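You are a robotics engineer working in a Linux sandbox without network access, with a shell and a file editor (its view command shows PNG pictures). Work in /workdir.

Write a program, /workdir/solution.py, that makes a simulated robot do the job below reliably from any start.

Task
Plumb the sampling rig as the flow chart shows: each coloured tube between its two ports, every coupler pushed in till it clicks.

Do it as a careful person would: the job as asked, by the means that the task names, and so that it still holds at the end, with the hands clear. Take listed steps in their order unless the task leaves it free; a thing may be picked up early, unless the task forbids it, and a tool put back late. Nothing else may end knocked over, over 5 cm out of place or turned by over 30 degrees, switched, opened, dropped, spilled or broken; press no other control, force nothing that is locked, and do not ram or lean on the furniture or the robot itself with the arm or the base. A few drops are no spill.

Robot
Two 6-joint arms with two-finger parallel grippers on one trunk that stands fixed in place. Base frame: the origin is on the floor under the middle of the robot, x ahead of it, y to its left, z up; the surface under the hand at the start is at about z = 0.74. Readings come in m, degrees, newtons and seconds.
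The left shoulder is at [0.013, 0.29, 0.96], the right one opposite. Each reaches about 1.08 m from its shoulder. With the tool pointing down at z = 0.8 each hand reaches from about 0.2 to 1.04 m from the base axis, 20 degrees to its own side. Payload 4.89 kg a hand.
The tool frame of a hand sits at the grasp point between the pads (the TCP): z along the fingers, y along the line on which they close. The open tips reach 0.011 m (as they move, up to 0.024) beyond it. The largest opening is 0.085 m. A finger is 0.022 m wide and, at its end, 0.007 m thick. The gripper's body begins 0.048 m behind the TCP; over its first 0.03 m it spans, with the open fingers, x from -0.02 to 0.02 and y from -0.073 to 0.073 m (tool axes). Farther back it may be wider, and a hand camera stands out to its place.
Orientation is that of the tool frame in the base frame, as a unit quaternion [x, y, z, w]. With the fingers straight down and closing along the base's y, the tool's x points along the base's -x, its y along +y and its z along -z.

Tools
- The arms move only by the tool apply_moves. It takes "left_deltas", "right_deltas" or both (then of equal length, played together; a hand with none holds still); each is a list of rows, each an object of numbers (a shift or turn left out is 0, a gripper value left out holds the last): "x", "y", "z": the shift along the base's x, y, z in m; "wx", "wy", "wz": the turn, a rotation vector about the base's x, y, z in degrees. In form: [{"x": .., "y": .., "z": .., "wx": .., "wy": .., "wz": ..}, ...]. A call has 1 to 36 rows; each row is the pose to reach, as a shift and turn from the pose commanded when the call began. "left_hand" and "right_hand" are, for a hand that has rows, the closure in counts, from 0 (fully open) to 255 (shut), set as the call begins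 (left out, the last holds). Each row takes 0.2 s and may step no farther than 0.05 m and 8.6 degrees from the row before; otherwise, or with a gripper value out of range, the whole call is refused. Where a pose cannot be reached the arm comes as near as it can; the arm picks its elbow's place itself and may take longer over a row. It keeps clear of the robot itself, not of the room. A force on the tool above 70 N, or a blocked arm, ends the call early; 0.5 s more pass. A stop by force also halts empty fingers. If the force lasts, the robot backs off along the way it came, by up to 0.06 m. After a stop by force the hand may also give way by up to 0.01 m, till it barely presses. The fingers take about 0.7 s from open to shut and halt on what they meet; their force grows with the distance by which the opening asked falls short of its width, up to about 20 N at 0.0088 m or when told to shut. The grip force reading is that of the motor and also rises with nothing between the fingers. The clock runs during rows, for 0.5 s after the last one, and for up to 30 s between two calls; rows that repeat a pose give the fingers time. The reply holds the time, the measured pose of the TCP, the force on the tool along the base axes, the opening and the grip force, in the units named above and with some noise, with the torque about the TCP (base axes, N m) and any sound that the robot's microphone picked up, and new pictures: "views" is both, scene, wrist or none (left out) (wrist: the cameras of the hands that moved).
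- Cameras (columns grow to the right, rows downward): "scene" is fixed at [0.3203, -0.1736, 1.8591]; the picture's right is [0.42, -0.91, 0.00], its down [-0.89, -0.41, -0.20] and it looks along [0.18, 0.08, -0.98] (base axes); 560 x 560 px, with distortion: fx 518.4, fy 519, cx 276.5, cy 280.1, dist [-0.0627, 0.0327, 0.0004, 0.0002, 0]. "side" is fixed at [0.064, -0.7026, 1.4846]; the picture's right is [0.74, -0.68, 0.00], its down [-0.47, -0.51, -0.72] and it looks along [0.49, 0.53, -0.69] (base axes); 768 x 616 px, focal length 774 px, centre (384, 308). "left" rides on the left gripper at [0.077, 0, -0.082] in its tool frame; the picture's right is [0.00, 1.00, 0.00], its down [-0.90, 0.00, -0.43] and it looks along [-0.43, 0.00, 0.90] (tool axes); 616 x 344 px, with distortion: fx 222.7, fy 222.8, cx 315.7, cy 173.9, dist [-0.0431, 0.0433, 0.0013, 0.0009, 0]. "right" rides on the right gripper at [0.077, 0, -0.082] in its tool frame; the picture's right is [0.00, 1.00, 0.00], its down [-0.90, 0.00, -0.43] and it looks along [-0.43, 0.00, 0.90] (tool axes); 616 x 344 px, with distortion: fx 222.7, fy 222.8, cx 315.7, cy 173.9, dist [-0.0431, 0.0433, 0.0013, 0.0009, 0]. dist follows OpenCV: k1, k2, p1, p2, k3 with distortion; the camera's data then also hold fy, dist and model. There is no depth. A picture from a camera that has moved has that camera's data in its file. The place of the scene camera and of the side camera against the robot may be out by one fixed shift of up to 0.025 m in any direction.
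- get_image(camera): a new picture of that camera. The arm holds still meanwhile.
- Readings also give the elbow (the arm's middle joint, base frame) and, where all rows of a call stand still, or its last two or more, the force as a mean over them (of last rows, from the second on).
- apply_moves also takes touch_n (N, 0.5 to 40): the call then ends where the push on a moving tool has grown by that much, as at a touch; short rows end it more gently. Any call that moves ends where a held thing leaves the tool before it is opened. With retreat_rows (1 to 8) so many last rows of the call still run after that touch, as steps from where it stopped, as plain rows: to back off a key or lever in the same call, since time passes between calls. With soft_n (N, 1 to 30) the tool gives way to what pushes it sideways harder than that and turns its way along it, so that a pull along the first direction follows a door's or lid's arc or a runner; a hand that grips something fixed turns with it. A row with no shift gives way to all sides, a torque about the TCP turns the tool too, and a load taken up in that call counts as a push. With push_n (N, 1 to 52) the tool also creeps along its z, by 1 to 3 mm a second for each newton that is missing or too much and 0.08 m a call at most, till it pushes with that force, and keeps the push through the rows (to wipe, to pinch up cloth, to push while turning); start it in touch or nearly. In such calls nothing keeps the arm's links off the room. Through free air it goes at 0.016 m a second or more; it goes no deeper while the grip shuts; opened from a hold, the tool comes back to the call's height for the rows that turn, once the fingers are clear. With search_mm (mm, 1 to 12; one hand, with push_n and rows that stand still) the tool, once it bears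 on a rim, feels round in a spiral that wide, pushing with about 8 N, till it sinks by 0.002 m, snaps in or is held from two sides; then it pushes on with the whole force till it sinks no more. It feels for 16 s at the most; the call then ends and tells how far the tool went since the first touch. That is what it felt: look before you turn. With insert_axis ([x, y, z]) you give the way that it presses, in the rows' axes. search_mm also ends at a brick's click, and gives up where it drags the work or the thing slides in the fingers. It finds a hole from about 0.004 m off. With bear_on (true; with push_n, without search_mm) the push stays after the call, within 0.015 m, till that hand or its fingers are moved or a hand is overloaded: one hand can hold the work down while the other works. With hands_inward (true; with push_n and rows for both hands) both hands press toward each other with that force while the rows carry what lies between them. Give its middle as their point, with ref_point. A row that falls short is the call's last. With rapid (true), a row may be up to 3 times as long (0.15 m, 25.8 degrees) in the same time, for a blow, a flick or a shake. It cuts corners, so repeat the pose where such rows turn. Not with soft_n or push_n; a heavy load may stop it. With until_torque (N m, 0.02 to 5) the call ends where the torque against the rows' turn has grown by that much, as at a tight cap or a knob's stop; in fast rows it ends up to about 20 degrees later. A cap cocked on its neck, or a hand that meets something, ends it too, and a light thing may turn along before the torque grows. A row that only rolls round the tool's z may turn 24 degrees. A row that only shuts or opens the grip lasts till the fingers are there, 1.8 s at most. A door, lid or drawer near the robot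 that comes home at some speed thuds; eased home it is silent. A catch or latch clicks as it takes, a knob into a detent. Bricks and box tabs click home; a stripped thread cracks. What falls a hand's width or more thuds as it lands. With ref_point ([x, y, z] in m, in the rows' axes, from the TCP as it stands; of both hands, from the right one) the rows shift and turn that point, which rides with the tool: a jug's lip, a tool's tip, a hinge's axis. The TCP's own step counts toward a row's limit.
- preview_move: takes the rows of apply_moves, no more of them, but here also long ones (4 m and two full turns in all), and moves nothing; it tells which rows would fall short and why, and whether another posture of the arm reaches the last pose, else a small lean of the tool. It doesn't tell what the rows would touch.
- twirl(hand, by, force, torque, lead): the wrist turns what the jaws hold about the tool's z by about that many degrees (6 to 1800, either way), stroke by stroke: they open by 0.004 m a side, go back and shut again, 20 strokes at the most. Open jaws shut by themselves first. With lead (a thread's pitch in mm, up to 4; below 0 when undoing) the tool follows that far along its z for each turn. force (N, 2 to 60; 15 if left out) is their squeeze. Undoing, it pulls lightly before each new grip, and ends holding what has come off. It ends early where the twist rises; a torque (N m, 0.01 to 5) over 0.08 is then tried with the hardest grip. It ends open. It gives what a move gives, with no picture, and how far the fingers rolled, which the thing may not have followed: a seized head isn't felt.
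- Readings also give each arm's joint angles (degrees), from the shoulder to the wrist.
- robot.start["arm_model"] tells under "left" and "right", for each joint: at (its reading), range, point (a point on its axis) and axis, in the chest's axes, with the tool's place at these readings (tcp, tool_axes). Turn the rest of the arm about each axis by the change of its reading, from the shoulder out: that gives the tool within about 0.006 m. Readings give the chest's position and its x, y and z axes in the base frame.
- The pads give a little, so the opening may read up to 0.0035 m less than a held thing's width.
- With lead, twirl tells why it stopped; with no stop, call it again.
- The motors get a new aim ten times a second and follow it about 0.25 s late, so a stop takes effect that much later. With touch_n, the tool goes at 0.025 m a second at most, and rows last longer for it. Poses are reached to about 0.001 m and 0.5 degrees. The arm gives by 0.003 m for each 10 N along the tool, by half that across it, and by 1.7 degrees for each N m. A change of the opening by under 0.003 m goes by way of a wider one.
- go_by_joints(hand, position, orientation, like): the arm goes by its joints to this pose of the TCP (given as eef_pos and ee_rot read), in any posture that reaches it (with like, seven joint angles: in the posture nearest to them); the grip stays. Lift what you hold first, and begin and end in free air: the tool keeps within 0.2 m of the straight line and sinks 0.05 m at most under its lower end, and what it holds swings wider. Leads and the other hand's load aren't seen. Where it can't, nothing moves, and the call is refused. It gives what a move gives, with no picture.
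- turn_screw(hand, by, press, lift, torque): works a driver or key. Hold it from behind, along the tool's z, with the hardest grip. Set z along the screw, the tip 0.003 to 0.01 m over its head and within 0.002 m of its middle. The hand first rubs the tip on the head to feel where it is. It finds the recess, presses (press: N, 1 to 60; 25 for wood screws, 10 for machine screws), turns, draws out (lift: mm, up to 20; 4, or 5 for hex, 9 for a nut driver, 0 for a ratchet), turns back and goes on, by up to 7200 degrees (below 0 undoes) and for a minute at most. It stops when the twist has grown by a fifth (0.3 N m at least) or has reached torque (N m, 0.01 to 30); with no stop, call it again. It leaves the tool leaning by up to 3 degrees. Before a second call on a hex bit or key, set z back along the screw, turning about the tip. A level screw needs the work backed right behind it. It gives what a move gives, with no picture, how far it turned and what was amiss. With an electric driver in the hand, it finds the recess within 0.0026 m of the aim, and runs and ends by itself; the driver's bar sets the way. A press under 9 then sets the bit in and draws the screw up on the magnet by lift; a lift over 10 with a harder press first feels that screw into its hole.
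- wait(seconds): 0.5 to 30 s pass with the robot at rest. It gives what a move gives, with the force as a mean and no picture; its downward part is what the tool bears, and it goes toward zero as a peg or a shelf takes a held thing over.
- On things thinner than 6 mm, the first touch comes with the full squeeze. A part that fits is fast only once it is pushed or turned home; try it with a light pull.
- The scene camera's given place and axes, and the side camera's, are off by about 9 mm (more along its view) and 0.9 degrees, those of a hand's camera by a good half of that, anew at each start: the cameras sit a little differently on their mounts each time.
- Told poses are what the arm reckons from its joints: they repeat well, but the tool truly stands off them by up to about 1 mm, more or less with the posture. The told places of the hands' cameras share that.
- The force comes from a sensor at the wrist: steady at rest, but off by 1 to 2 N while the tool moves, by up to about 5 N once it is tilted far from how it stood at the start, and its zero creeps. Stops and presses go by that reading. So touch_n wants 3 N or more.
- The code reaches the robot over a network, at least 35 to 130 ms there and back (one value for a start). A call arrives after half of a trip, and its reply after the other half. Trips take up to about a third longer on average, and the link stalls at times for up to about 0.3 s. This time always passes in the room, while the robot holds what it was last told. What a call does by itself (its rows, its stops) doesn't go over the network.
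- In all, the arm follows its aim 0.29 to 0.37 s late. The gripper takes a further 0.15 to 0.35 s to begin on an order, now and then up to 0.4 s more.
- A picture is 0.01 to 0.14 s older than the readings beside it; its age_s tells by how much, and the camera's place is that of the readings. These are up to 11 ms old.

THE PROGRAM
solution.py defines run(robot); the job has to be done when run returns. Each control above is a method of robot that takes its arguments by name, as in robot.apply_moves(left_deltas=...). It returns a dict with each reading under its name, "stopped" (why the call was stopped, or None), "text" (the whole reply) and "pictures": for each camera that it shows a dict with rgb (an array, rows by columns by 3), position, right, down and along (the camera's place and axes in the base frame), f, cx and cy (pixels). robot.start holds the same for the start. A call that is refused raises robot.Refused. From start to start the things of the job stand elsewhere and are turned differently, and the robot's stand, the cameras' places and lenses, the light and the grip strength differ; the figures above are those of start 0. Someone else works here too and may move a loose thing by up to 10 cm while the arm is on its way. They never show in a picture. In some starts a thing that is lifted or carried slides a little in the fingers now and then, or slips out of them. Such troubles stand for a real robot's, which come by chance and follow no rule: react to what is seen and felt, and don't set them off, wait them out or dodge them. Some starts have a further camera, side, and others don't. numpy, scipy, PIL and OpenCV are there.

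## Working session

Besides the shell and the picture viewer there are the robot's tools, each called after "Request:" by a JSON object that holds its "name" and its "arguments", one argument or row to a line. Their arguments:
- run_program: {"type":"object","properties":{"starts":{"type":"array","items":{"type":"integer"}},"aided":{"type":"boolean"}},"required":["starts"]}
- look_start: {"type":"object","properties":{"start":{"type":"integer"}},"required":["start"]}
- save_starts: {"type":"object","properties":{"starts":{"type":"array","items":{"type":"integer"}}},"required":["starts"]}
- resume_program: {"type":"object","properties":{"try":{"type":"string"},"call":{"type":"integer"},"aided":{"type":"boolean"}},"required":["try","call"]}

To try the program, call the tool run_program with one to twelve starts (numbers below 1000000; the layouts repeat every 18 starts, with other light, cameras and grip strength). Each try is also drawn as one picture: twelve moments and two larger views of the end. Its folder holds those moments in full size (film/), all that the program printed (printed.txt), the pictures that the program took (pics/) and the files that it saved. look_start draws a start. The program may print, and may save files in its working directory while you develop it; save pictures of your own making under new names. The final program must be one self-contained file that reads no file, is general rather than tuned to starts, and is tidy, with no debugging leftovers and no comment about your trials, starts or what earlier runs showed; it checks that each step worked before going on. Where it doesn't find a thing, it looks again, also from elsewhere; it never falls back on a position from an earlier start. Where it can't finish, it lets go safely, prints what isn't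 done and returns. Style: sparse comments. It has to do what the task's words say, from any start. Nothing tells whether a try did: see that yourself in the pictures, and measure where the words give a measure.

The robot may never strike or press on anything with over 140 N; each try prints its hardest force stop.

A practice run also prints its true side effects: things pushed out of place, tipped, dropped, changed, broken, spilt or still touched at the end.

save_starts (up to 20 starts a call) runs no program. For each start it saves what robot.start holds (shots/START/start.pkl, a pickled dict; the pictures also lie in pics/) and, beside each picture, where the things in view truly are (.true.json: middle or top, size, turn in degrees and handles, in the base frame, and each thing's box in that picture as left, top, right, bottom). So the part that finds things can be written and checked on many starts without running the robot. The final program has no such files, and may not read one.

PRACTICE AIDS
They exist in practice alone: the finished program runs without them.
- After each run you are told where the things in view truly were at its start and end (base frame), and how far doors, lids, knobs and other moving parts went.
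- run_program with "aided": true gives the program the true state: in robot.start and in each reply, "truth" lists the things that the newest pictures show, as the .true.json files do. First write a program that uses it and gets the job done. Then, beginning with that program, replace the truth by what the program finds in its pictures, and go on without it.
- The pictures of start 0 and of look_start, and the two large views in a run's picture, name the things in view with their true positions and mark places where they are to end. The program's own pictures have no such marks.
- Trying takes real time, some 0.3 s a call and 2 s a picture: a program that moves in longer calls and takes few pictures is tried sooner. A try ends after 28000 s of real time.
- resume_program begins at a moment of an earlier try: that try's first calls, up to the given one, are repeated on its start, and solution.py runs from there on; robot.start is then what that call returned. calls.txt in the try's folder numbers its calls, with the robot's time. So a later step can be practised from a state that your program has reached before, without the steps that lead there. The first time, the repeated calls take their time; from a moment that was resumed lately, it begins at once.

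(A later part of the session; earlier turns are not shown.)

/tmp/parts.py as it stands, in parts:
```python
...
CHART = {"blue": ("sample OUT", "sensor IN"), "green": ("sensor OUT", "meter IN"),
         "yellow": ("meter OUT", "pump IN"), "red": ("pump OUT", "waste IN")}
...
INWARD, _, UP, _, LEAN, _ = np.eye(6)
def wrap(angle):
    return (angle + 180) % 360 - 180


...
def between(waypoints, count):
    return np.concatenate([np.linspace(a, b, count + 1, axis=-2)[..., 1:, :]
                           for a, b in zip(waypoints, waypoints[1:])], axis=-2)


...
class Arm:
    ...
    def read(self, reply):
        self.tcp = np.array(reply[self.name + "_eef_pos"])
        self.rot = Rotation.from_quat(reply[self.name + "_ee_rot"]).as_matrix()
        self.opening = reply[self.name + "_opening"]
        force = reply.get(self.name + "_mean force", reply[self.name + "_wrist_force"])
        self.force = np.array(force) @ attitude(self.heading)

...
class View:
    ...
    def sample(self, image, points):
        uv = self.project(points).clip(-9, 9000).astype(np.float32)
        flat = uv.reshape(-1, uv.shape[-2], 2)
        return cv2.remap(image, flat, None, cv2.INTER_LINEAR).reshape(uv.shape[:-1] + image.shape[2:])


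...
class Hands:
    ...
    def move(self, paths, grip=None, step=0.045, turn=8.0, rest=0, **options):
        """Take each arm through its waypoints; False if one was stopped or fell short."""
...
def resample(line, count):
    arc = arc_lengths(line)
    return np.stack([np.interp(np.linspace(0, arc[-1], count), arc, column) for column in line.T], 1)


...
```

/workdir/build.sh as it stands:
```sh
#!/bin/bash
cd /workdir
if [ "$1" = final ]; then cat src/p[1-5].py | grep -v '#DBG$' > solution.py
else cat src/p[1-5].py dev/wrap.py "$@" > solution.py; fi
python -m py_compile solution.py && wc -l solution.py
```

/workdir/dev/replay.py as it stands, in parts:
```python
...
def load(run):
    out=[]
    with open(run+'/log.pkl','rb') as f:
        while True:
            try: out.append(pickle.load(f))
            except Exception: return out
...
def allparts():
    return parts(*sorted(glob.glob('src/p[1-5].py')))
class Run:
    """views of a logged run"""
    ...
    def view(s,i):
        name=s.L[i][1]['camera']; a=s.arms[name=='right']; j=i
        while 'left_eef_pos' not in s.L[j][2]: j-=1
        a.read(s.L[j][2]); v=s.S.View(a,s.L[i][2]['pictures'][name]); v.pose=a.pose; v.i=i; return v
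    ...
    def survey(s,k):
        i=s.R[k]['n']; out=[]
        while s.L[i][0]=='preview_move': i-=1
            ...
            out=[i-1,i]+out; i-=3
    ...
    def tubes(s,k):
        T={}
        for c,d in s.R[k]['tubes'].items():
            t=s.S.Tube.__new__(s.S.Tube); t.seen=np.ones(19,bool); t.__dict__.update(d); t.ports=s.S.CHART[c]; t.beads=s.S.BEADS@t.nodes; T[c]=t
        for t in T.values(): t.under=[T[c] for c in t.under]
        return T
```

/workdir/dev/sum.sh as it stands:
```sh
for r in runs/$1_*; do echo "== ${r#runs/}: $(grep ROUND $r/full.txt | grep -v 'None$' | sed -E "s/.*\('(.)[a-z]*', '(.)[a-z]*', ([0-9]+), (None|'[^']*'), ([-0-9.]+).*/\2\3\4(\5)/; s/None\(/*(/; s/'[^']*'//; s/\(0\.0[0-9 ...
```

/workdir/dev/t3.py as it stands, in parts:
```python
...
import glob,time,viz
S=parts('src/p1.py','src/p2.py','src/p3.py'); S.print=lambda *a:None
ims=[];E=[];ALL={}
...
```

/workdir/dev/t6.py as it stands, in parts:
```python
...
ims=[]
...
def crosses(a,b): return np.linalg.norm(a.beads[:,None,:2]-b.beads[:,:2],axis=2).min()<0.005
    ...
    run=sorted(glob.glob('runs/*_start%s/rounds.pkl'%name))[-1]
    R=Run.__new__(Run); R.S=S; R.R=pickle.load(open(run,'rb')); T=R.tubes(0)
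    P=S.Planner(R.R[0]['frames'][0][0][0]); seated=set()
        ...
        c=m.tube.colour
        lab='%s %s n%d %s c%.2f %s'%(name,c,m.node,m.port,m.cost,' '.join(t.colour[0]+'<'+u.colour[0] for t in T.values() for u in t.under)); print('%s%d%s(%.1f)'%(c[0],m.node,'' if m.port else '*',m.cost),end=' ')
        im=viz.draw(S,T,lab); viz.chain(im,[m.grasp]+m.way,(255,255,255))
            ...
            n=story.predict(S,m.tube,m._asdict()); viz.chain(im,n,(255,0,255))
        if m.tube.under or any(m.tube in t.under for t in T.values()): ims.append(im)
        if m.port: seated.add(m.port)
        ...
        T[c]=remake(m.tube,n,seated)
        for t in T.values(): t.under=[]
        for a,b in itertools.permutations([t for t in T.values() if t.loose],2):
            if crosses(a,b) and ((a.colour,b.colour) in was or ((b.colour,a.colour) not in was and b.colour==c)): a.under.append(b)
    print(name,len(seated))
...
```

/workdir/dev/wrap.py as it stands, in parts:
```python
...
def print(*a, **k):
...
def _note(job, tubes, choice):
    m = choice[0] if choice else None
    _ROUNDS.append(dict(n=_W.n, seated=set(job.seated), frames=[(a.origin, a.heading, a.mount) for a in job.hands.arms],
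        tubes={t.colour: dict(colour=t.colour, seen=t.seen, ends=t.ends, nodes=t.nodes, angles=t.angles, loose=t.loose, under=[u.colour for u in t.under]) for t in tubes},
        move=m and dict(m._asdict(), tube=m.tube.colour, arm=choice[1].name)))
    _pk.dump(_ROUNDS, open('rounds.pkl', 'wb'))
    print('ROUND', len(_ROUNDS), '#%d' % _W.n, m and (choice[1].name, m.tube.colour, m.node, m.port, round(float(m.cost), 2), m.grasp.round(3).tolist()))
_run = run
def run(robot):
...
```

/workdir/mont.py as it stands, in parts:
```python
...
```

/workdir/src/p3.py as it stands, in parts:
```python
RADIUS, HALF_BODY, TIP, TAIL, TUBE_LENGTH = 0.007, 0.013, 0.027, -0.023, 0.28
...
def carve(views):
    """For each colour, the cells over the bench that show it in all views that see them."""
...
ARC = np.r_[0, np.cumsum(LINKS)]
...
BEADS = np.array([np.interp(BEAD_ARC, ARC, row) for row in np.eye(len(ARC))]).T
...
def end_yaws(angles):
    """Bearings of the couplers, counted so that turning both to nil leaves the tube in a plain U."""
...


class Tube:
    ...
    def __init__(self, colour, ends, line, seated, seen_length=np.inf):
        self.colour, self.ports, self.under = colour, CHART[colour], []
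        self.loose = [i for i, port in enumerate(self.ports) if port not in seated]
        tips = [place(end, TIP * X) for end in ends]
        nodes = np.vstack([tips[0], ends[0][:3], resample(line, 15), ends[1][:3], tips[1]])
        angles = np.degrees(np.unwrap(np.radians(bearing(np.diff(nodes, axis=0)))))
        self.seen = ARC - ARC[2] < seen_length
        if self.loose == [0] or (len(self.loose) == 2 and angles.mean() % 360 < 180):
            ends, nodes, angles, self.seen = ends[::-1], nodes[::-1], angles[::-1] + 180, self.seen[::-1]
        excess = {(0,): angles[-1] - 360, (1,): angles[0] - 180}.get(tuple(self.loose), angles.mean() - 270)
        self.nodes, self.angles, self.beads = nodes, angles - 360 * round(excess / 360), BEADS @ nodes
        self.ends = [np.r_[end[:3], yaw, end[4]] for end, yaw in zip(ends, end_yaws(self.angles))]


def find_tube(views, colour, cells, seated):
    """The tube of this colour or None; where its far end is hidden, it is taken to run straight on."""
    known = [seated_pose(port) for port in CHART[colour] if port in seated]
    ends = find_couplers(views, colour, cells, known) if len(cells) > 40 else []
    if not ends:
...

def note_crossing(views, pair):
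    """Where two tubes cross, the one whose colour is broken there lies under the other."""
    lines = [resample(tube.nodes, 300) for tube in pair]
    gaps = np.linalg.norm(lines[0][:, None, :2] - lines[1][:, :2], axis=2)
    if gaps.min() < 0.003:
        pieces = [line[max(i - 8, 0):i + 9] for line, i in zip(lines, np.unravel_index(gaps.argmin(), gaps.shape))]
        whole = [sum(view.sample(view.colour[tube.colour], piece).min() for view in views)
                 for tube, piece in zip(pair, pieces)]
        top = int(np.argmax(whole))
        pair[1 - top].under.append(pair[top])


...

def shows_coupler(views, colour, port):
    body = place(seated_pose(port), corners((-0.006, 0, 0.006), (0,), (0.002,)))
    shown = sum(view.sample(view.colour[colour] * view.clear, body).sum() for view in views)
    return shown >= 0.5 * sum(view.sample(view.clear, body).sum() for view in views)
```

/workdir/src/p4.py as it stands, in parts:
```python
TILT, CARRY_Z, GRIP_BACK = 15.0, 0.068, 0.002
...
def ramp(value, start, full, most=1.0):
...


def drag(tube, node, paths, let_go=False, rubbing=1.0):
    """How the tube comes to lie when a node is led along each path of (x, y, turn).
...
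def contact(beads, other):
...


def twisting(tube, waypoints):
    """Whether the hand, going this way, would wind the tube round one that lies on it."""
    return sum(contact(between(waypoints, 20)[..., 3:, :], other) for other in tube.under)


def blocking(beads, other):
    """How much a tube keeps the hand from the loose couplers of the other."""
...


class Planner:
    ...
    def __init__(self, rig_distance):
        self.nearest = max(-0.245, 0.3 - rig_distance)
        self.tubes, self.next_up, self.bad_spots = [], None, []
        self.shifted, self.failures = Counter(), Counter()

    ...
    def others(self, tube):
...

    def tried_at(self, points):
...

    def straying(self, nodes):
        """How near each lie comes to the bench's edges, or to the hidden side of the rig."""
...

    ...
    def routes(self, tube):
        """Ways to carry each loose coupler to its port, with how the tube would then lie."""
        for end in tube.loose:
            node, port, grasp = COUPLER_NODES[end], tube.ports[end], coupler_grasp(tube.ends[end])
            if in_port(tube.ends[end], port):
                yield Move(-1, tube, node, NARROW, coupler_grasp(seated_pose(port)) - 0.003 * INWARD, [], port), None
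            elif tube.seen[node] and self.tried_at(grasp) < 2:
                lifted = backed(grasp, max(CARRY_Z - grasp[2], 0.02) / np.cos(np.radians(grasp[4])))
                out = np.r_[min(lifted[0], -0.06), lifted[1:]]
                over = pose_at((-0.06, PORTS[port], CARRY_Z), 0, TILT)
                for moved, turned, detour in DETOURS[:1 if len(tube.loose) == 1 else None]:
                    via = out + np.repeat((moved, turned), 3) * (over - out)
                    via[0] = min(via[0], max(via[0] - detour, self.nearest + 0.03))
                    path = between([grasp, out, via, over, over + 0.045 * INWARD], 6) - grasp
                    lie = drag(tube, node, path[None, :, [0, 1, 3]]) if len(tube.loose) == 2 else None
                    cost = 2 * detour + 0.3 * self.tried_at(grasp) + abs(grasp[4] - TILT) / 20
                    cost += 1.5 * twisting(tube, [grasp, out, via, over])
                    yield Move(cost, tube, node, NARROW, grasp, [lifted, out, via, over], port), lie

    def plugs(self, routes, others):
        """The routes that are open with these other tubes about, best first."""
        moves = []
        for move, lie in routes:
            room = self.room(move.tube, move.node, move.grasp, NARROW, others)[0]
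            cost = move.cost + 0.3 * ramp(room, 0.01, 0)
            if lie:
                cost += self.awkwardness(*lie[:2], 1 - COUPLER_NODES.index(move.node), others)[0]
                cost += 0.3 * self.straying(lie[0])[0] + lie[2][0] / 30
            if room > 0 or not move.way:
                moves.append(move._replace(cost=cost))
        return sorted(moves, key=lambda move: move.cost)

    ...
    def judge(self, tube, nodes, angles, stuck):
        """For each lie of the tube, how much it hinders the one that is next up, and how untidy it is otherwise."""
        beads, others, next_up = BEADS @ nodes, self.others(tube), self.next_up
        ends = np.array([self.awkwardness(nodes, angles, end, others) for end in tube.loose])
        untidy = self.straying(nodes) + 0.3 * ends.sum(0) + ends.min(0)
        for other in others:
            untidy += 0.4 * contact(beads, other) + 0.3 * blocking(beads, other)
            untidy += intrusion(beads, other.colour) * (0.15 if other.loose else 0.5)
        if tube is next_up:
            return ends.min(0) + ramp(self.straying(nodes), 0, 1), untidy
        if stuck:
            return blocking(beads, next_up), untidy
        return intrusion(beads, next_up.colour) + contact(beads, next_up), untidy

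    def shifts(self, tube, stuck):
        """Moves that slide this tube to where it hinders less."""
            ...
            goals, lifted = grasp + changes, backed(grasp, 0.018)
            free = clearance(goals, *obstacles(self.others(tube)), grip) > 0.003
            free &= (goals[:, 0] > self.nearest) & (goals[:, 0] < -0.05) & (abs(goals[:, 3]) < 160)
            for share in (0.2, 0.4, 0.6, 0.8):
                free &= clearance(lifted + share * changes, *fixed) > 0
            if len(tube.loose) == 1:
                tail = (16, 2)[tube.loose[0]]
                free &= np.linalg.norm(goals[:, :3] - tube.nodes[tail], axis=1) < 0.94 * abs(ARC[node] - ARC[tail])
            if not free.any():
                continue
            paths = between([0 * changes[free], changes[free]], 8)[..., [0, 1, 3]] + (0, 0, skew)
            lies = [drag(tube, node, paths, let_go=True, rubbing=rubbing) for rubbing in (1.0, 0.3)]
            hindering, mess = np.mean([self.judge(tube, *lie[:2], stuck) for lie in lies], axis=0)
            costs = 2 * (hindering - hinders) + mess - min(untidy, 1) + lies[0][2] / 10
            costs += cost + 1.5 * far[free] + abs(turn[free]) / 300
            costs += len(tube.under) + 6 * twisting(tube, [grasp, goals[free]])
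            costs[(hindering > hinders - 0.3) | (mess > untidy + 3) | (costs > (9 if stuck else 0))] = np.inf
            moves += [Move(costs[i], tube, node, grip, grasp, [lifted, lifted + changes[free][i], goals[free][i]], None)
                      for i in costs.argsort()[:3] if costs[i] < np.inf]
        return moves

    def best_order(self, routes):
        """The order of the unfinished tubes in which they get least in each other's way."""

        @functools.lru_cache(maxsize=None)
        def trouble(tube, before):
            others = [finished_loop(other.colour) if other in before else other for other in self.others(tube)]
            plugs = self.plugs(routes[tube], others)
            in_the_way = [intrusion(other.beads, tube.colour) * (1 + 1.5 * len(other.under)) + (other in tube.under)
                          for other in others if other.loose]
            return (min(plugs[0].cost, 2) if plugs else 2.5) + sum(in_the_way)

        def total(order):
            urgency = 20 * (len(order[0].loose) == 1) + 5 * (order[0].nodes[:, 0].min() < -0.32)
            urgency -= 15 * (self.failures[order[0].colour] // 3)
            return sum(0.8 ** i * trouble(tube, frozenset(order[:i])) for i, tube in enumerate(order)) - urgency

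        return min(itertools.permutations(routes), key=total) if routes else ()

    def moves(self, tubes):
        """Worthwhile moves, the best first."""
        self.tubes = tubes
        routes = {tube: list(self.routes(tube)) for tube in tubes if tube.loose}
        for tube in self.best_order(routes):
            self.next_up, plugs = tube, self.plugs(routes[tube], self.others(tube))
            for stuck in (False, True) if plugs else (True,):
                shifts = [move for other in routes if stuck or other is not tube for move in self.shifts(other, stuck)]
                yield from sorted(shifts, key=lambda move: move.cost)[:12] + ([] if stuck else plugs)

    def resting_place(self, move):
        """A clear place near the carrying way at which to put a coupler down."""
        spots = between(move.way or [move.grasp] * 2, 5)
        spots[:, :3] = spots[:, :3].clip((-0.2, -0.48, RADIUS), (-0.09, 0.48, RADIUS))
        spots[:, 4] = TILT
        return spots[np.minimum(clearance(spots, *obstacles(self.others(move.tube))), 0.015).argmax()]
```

View /workdir/v/a.png

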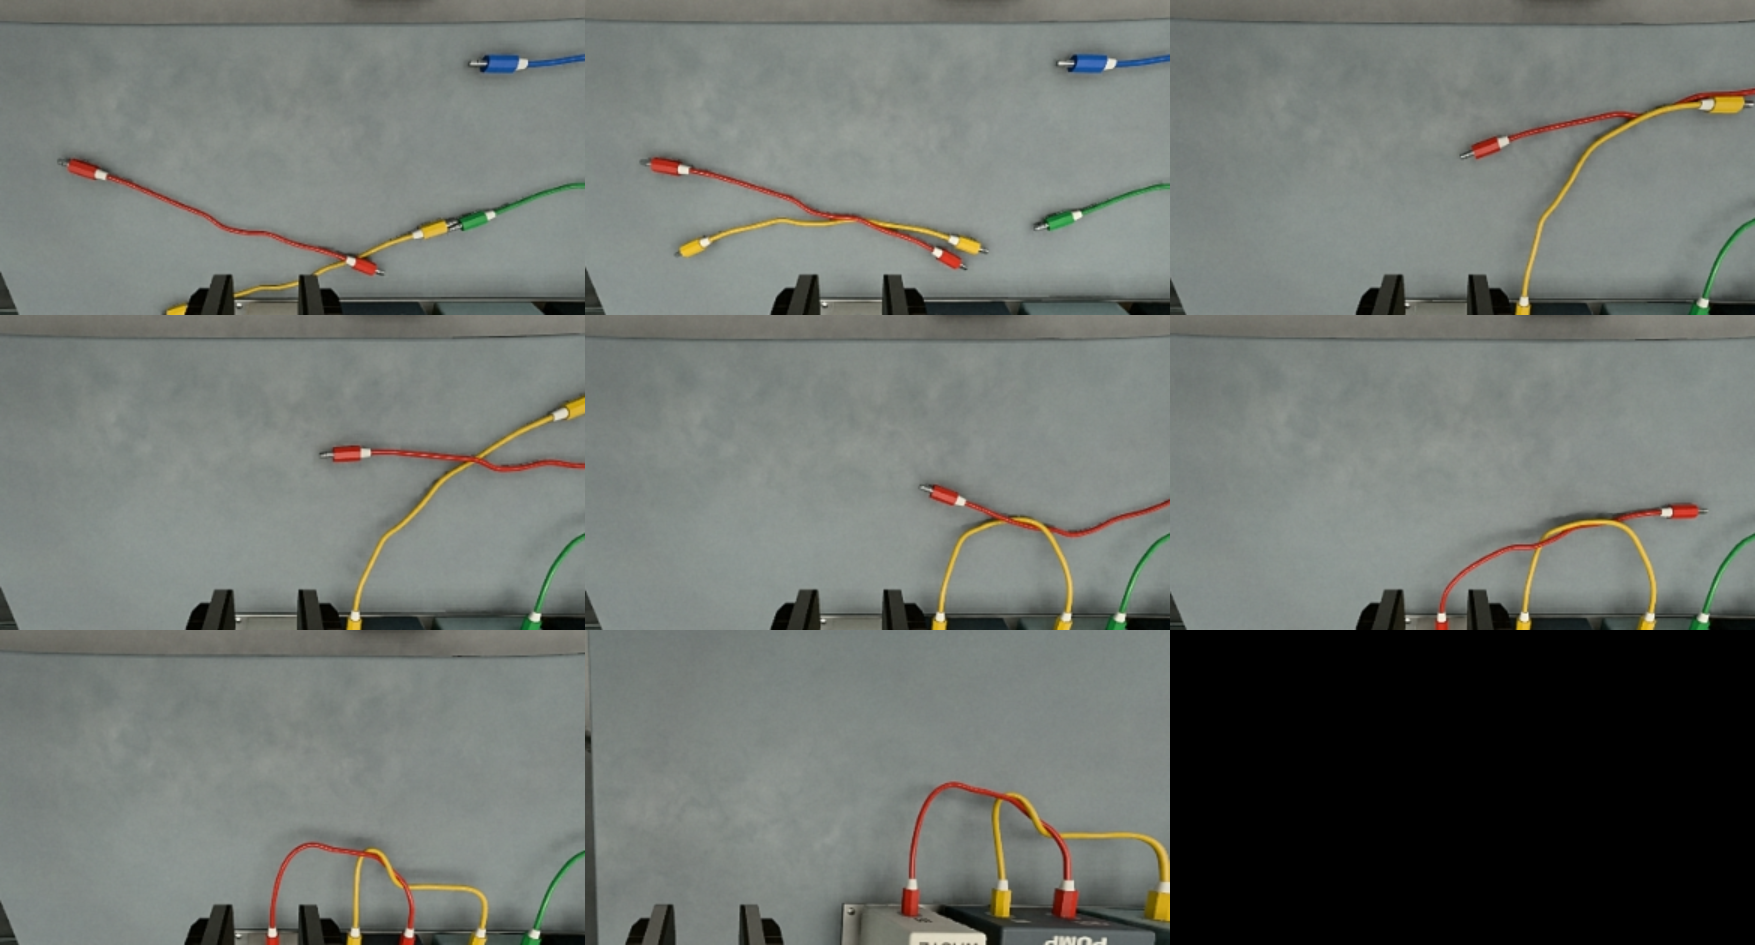

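```bash
cd /workdir && cat > dev/t13.py <<'E'
from replay import *
import itertools
from scipy import ndimage
S=allparts()
for run in sorted(glob.glob(sys.argv[1])):
    R=Run(S,run); last=None
    for k in range(len(R.R)):
        T=R.tubes(k); V=None; out=[]
        for pair in itertools.combinations(T.values(),2):
            if not (pair[0].loose or pair[1].loose): continue
            lines=[S.resample(t.nodes,300) for t in pair]
            gaps=np.linalg.norm(lines[0][:,None,:2]-lines[1][:,:2],axis=2)
            lab,n=ndimage.label(gaps<0.003)
            for spot in (ndimage.minimum_position(gaps,lab,range(1,n+1)) if n else []):
                V=V or R.survey(k)
                P=[l[max(i-8,0):i+9] for l,i in zip(lines,spot)]
                w=[sum(v.sample(v.colour[t.colour],p).min() for v in V) for t,p in zip(pair,P)]
                out.append('%s%d%s%d %+.1f/%+.0f'%(pair[0].colour[0],len(pair[0].loose),pair[1].colour[0],len(pair[1].loose),w[0]-w[1],1e3*(P[0][:,2].mean()-P[1][:,2].mean())))
        if out: print(('' if last else '\n'+run[5:])+' |r%d'%(k+1),' '.join(out),end=''); last=1
E
python dev/t13.py 'runs/00[89]*'
```

```text
008_start10 |r1 y2r2 -2.9/-4 |r2 y2r2 -3.0/-1 |r3 y2r2 -2.8/-6 |r4 y2r2 -2.9/-4 |r5 y2r2 -3.0/-2 |r6 y2r2 +3.0/+2 y2r2 -3.0/-2 |r7 y2r2 +4.0/+2 y2r2 -3.0/-2 |r8 y2r2 +4.0/+4 y2r2 -0.4/-2 |r9 y1r2 +5.0/+2 y1r2 -4.6/-2 y1r2 +2.4/+4 y1r2 +2.4/+4 y1r2 +2.4/+5 y1r2 +2.4/+5 y1r2 +2.4/+5 y1r2 +5.0/+24 |r10 y1r2 +4.9/+4 y1r2 -4.9/-1 |r11 y1r2 +4.9/+2 y1r2 -2.0/-1 y1r2 -4.5/-2 |r12 y1r2 +5.0/+3 y1r2 +4.9/+3 y1r2 -4.8/-1 |r13 y1r1 +5.0/-2 y1r1 -0.4/-2 y1r1 -3.3/-2 |r14 y0r1 +5.0/+8
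008_start11 |r2 g1y2 -3.0/+38 |r10 b1g0 +4.9/+5
008_start13 |r1 y2r2 -0.0/-6 |r2 y2r2 +0.0/-2 |r3 y2r2 -0.0/-6 |r4 y2r2 +0.0/-6 |r5 y2r2 +0.0/-2 |r6 y2r2 +0.0/-2 |r8 y1r2 +4.0/+8
008_start14 |r4 b1g0 +4.9/+6 |r8 y0r1 -4.2/-5
008_start15 |r5 y0r1 -4.9/-4 |r9 b1g0 +4.8/+6
008_start16 |r4 y0r1 -3.9/-5
008_start17 |r1 y2r2 -4.9/-3 |r2 y2r2 +0.0/+8 y2r2 +0.0/+7 y2r2 +1.1/+4 y2r2 -3.9/-1 |r3 y2r2 +0.9/+4 y2r2 -4.0/-1 |r4 y2r2 +0.0/+8 y2r2 +0.0/+7 y2r2 +0.5/+3 y2r2 -4.0/-3 |r5 y2r2 +0.0/+8 y2r2 +0.0/+8 y2r2 +0.3/+5 y2r2 -3.9/-2 |r6 y2r2 +1.8/+3 y2r2 -4.0/-2 |r7 y2r2 -3.3/-3
008_start2 |r4 y0r1 -4.4/-4 |r6 g1y0 -3.3/-22 |r8 b1g0 +4.7/+6
008_start3 |r1 b2g2 -2.7/-3 y2r2 -2.9/-0 |r2 b2g2 -2.6/-3 y2r2 -3.0/-2 |r3 b2g2 -0.1/-1 y2r2 -2.9/-1 |r4 b2g2 -1.4/-2 y2r2 -2.6/-0 |r5 b2g2 -1.2/-0 |r6 b2g2 -1.0/-2 |r7 b2g2 -1.1/-2 |r8 b2g2 -1.1/-1 |r9 b2g2 -1.7/-0 |r13 b2g0 -1.9/-24
008_start5 |r10 b1g0 +4.9/+5
008_start6 |r4 b1g0 +4.6/+5
008_start9 |r1 b2g2 +2.7/+3 |r2 b2g2 +2.8/+3 |r3 b2g2 +2.7/+2 |r4 b2g2 +2.7/+2 |r5 b2g2 +2.8/+3 y0r1 -4.0/-5 |r6 b2g2 +2.8/+2 |r7 b2g2 +3.8/+2 |r8 b1g2 +2.9/+4
009_start21 |r1 b2g2 -2.6/-3 y2r2 -2.3/-2 |r2 y2r2 -2.4/-3 |r3 b2g1 -4.5/-29 y2r2 -3.0/-0 |r4 y2r2 -2.6/-2 |r5 y2r2 -2.8/-2 |r6 b1g0 +4.8/+6 y2r2 -2.9/-1 |r7 y2r2 -2.8/-1 |r8 y2r2 +0.0/-0
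009_start22 |r4 b2g1 -3.0/-27 |r9 b1g0 +4.9/+5
009_start25 |r5 y0r1 -4.5/-6 |r7 g1y0 -3.9/-26 |r9 b1g0 +4.7/+4
009_start26 |r6 y1r0 +4.9/+6 |r7 y1r0 +5.0/+6
009_start27 |r1 b2g2 +2.8/+3 |r2 b2g2 +2.7/+2 |r3 b2g2 +2.8/+2 |r4 b2g2 +2.8/+1 |r5 b2g2 +2.7/+2 y0r1 -4.2/-6 |r6 b2g2 +2.8/+2 |r10 b1g0 +4.7/+5
009_start28 |r1 y2r2 -3.0/-2 |r2 y2r2 -3.0/-2 |r3 y2r2 -2.9/-6 |r4 y2r2 -3.0/-3 |r5 y2r2 -3.0/-5 |r7 g0y1 +0.5/+28 |r11 y0r1 -4.3/-4
009_start30 |r1 b2g2 +2.9/-0 |r2 b2g2 +2.9/-1 |r3 b2g2 +2.7/-0 |r4 b2g2 +2.7/-1 |r5 b2g2 +2.8/-2 |r6 b2g2 +3.8/+4 |r7 b2g2 +0.0/+3 |r8 b1g2 +2.9/+27 |r11 b0g1 -4.1/-5
009_start31 |r1 y2r2 -0.0/-6 |r2 y2r2 +0.0/-7 |r3 y2r2 -3.6/-3 |r4 y2r2 -3.5/-5 |r5 y2r2 -3.3/-3 |r6 y2r2 -3.4/-2 |r7 y2r2 -2.8/-2 y2r2 +3.0/+3 |r8 y2r2 +3.0/+2 |r9 y2r2 +0.0/+1 |r11 y1r2 -4.4/-3 |r12 y0r2 +3.4/+6 y0r2 -4.5/-6 |r13 y0r1 +4.4/+16 y0r1 -4.7/-3
009_start34 |r4 y0r1 -4.2/-7
009_start35 |r1 y2r2 -5.0/-1 |r2 y2r2 -3.9/-6
009_start36 |r6 g0y1 -2.2/+32 |r9 y0r1 -4.4/-6
```

```bash
cd /workdir && python - <<'E'
s=open('src/p3.py').read()
a=s.index('def note_crossing'); b=s.index('def shows_coupler')
s=s[:a]+'''def note_crossings(views, pair):
    """Where two tubes cross, the one that is lower, or whose colour is broken there, lies under the other."""
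    lines = [resample(tube.nodes, 300) for tube in pair]
    from_tip = ARC[-1] / 2 * (1 - abs(np.linspace(-1, 1, 300)))
    coloured = np.flatnonzero((abs(from_tip - TIP) < 0.01) | (from_tip > ARC[2] + 0.005))

    def on_top(tube, line, i):
        piece = line[coloured[abs(coloured - i).argsort()[:17]]]
        return line[i, 2] / 0.005 + sum(view.sample(view.colour[tube.colour], piece).min() for view in views)

    gaps = np.linalg.norm(lines[0][:, None, :2] - lines[1][:, :2], axis=2)
    labels, count = ndimage.label(gaps < 0.003)
    for label in range(1, count + 1):
        top = int(np.argmax(list(map(on_top, pair, lines, ndimage.minimum_position(gaps, labels, label)))))
        pair[1 - top].under.add(pair[top])


def find_tubes(views, seated):
    tubes = [find_tube(views, colour, cells, seated) for colour, cells in carve(views).items()]
    tubes = [tube for tube in tubes if tube]
    for pair in itertools.combinations(tubes, 2):
        note_crossings(views, pair)
    return tubes


'''+s[b:]
s=s.replace("colour, CHART[colour], []","colour, CHART[colour], set()")
s=s.replace('''for end, yaw in zip(ends, end_yaws(self.angles))]
''','''for end, yaw in zip(ends, end_yaws(self.angles))]

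    @property
    def burdened(self):
        """Whether a tube with two free ends lies on it, which would be swept along if it moved."""
        return any(len(other.loose) == 2 for other in self.under)
''')
open('src/p3.py','w').write(s)

s=open('src/p4.py').read()
s=s.replace('''def twisting(tube, waypoints):
    """Whether the hand, going this way, would wind the tube round one that lies on it."""
    return sum(contact(between(waypoints, 20)[..., 3:, :], other) for other in tube.under)
''','''def tangling(tube, waypoints):
    """How surely leading the tube this way would sweep along, or wind it round, one that lies on it."""
    return tube.burdened + sum(contact(between(waypoints, 20)[..., 3:, :], other) for other in tube.under)
''')
s=s.replace('''        self.tubes, self.next_up, self.bad_spots = [], None, []
''','''        self.tubes, self.next_up, self.careful, self.bad_spots = [], None, True, []
''')
s=s.replace('''                    path = between([grasp, out, via, over, over + 0.045 * INWARD], 6) - grasp
                    lie = drag(tube, node, path[None, :, [0, 1, 3]]) if len(tube.loose) == 2 else None
                    cost = 2 * detour + 0.3 * self.tried_at(grasp) + abs(grasp[4] - TILT) / 20
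                    cost += 1.5 * twisting(tube, [grasp, out, via, over])
''','''                    risk = tangling(tube, [out, via, over])
                    if self.careful and risk > 0.7:
                        continue
                    path = between([grasp, out, via, over, over + 0.045 * INWARD], 6) - grasp
                    lie = drag(tube, node, path[None, :, [0, 1, 3]]) if len(tube.loose) == 2 else None
                    cost = 1.5 * risk + 2 * detour + 0.3 * self.tried_at(grasp) + abs(grasp[4] - TILT) / 20
''')
s=s.replace('''                cost += 0.3 * self.straying(lie[0])[0] + lie[2][0] / 30
''','''                cost += 0.3 * self.straying(lie[0])[0] + lie[2][0] / 30
                cost += sum(jostling(BEADS @ lie[0], other)[0] for other in others if other.loose)
''')
s=s.replace('''def tangling(''','''def jostling(beads, other):
    """Contact with the other tube, counted the worse the nearer it lies free to the bench's front edge."""
    return contact(beads, other) * (0.4 + (len(other.loose) == 2) * ramp(other.nodes[:, 0].min(), -0.22, -0.28))


def tangling(''')
s=s.replace("untidy += 0.4 * contact(beads, other) + 0.3","untidy += jostling(beads, other) + 0.3")
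s=s.replace('''        if tube is next_up:
            return ends.min(0) + ramp(self.straying(nodes), 0, 1), untidy
        if stuck:
            return blocking(beads, next_up), untidy
''','''        if tube is next_up:
            covered = sum(contact(beads, other) for other in tube.under)
            return ends.min(0) + ramp(self.straying(nodes), 0, 1) + covered, untidy
        if stuck:
            return blocking(beads, next_up) + contact(beads, next_up), untidy
''')
s=s.replace('''            if not free.any():
                continue
''','''            risk = tangling(tube, [grasp, goals]) + np.zeros(len(goals))
            if self.careful:
                free &= risk < 0.7
            if not free.any():
                continue
''')
s=s.replace('''            costs += cost + 1.5 * far[free] + abs(turn[free]) / 300
            costs += len(tube.under) + 6 * twisting(tube, [grasp, goals[free]])
''','''            costs += cost + (1.5 * far + abs(turn) / 300 + 3 * risk)[free]
''')
s=s.replace("(1 + 1.5 * len(other.under))","(1 + 1.5 * other.burdened)")
s=s.replace('''            urgency = 20 * (len(order[0].loose) == 1) + 5 * (order[0].nodes[:, 0].min() < -0.32)
            urgency -= 15 * (self.failures[order[0].colour] // 3)
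''','''            first = order[0]
            urgency = 20 * (len(first.loose) == 1) + 10 * first.burdened + 25 * (first.nodes[:, 0].min() < -0.32)
            urgency -= 15 * (self.failures[first.colour] // 3)
''')
a=s.index('        self.tubes = tubes\n'); b=s.index('    def resting_place')
s=s[:a]+'''        self.tubes = tubes
        for self.careful in (True, False):
            routes = {tube: list(self.routes(tube)) for tube in tubes if tube.loose}
            for tube in self.best_order(routes):
                self.next_up, plugs = tube, self.plugs(routes[tube], self.others(tube))
                if plugs or tube.burdened:
                    yield from self.best_shifts([other for other in routes if other is not tube], stuck=False) + plugs
                if not (self.careful and tube.burdened):
                    yield from self.best_shifts(routes, stuck=True)

'''+s[b:]
s=s.replace('''    def best_order(''','''    def best_shifts(self, tubes, stuck):
        return sorted((move for tube in tubes for move in self.shifts(tube, stuck)), key=lambda move: move.cost)[:12]

    def best_order(''')
open('src/p4.py','w').write(s)
s=open('dev/replay.py').read()
s=s.replace("t.under=[T[c] for c in t.under]","t.under={T[c] for c in t.under}")
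open('dev/replay.py','w').write(s)
s=open('dev/t6.py').read()
s=s.replace("t.under=[]","t.under=set()").replace("a.under.append(b)","a.under.add(b)").replace("[t for t in T.values() if t.loose],2","T.values(),2")
s=s.replace("    R=Run.__new__(Run); R.S=S; R.R=pickle.load(open(run,'rb')); T=R.tubes(0)","    R=Run(S,run[:-11]); T=R.tubes(0); V=R.survey(0)\n    for t in T.values(): t.under=set()\n    for p in itertools.combinations(T.values(),2): S.note_crossings(V,p)")
s=s.replace("""            if crosses(a,b) and ((a.colour,b.colour) in was or ((b.colour,a.colour) not in was and b.colour==c)): a.under.add(b)""",
"""            if not crosses(a,b): continue
            if (a.colour,b.colour) in was: a.under.add(b)
            elif (b.colour,a.colour) not in was and b.colour==c:
                i=np.linalg.norm(b.beads[:,None,:2]-a.beads[:,:2],axis=2).min(1).argmin()
                if not a.loose and b.loose and b.beads[i,2]<0.006: b.under.add(a)
                else: a.under.add(b)""")
s=s.replace("if m.tube.under or any(m.tube in t.under for t in T.values()): ims.append(im)","if not m.port: ims.append(im)")
s=s.replace("'' if m.port else '*',m.cost)","('' if m.port else '*')+('' if P.careful else '!!!'),m.cost)")
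open('dev/t6.py','w').write(s)
s=open('dev/wrap.py').read()
s=s.replace("round(float(m.cost), 2), m.grasp.round(3).tolist()))","round(float(m.cost), 2), m.grasp.round(3).tolist()))\n    if m and not job.planner.careful: print('  CARELESS')")
open('dev/wrap.py','w').write(s)
E
sed -i 's/second|UNSEAT/CARELESS|UNSEAT/; s/search \$(grep/second $(grep -c "second look" $r\/full.txt) search $(grep/' dev/sum.sh
python dev/t6.py 0 1 2 3 4 5 6 7 8 9 10 11 12 13 31 14 15 16 17; python -c "
import cv2;i=cv2.imread('v/a.png');print(i.shape);cv2.imwrite('v/a.png',cv2.resize(i,None,fx=.75,fy=.75,interpolation=cv2.INTER_AREA))"
```

```text
g1(0.0) g17(0.0) b1(0.0) b17(0.0) y17(1.9) y4*(-3.3) y1(0.0) r1(0.0) r17(0.0) 0 8
g1(0.4) g17(0.0) b1(0.0) b17(0.0) y1(0.1) y17(0.0) r17(0.0) r1(0.0) 1 8
y17(0.0) y1(0.0) r1(0.0) r17(0.0) g1(1.4) g12*(-2.4) g17(0.0) b17(0.0) b1(0.0) 2 8
r10*(-2.4) g1*(-5.0) g17(0.0) g1(0.0) y17(0.0) y1(0.0) r17(0.0) r1(0.0) b1(0.9) b17(0.2) 3 8
r17(0.0) r1(0.0) g1(0.7) b1*(-3.5) g17(0.0) y1(0.0) y17(0.0) b17(0.0) b1(0.0) 4 8
y17(1.2) y1(0.1) r17(0.0) r1(0.0) g1(1.4) g12*(-2.4) g17(0.0) b17(0.0) b1(0.0) 5 8
g17(0.3) g1(0.0) b17(0.0) b1(0.0) y1(0.8) y17(0.2) r17(0.1) r1(0.0) 6 8
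r17*(-3.4) y1(0.0) y17(0.0) r1(0.1) r17(0.0) g1(2.0) g12*(-3.1) g17(0.0) b17(0.0) b1(0.0) 7 8
r17(0.0) r1(0.0) b1(0.0) b17(0.0) g1(2.7) y17*(-4.8) g17(0.0) y1(0.0) y17(0.0) 8 8
b17*(-3.7) y17(0.0) y1(0.0) r1(0.0) r17(0.0) g1(0.1) g17(0.0) b17(0.0) b1(0.0) 9 8
r17*(-2.5) g1(0.2) g17(0.0) b17(0.0) b1(0.0) y17(1.9) y3*(-0.2) y1(0.0) r1(0.0) r17(0.0) 10 8
g1(0.0) g17(0.0) b1(0.4) b17(0.0) y17*(-6.2) y1(0.0) y17(0.0) r17(0.0) r1(0.0) 11 8
b17*(-2.8) g17(0.0) g1(0.0) b17(0.0) b1(0.0) y17(1.6) y3*(-2.9) y1(0.0) r17(0.0) r1(0.0) 12 8
r17*(-3.8) g1(1.4) g17(0.3) b1(0.3) b17(0.0) y1(1.5) r6*(-2.1) y17(0.0) r1(0.0) r17(0.0) 13 8
r17*(-3.8) g1(1.4) g17(0.3) b1(0.3) b17(0.0) y1(1.5) r6*(-2.1) y17(0.0) r1(0.0) r17(0.0) 31 8
g1(0.3) g17(0.0) b17(0.0) b1(0.0) y1(0.2) y17(0.0) r1(0.0) r17(0.0) 14 8
y17*(-3.2) y17(0.0) y1(0.0) r1(0.1) r17(0.0) g1(0.1) g17(0.0) b17(0.0) b1(0.0) 15 8
y1(0.3) y17(0.0) r1(0.0) r17(0.0) g17(0.0) g1(0.0) b1(0.2) b17(0.0) 16 8
r17*(-3.6) y17(0.0) y1(0.0) r17(0.0) r1(0.0) g17(0.2) g1(0.0) b1(0.0) b17(0.0) 17 8
(1290, 2480, 3)
```

View /workdir/v/a.png

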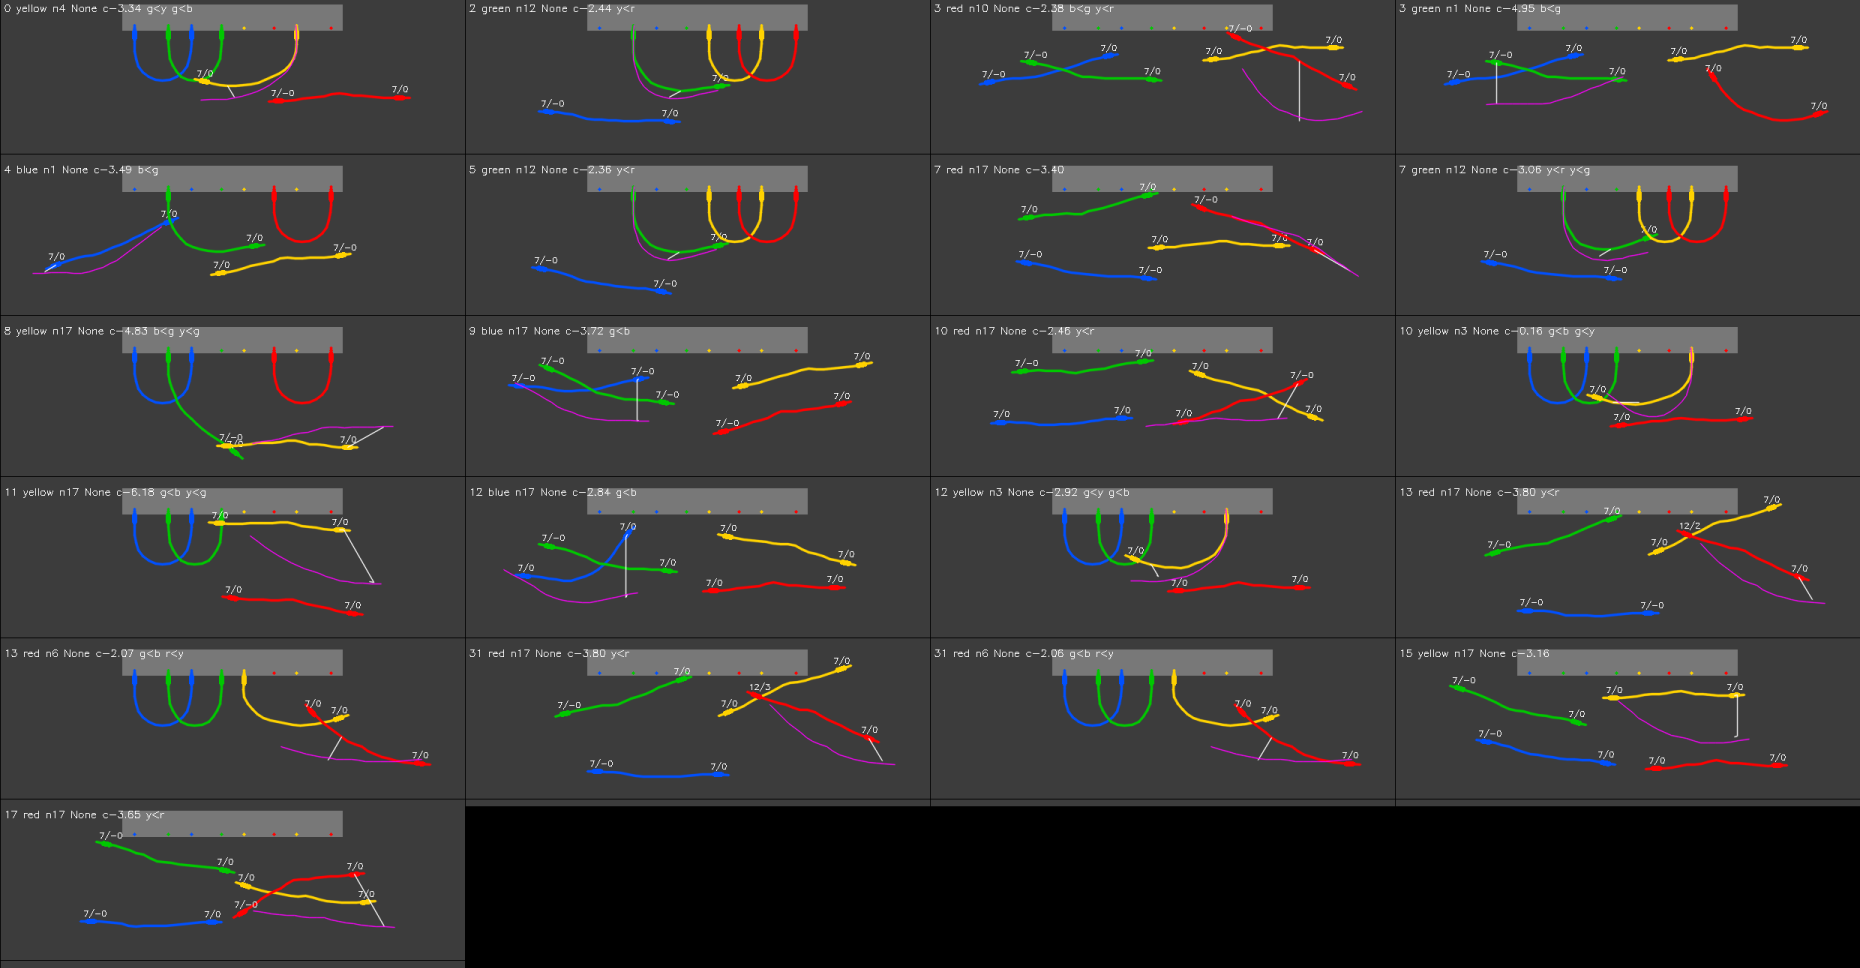

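```bash
cd /workdir && ./build.sh
```

```text
1138 solution.py
```

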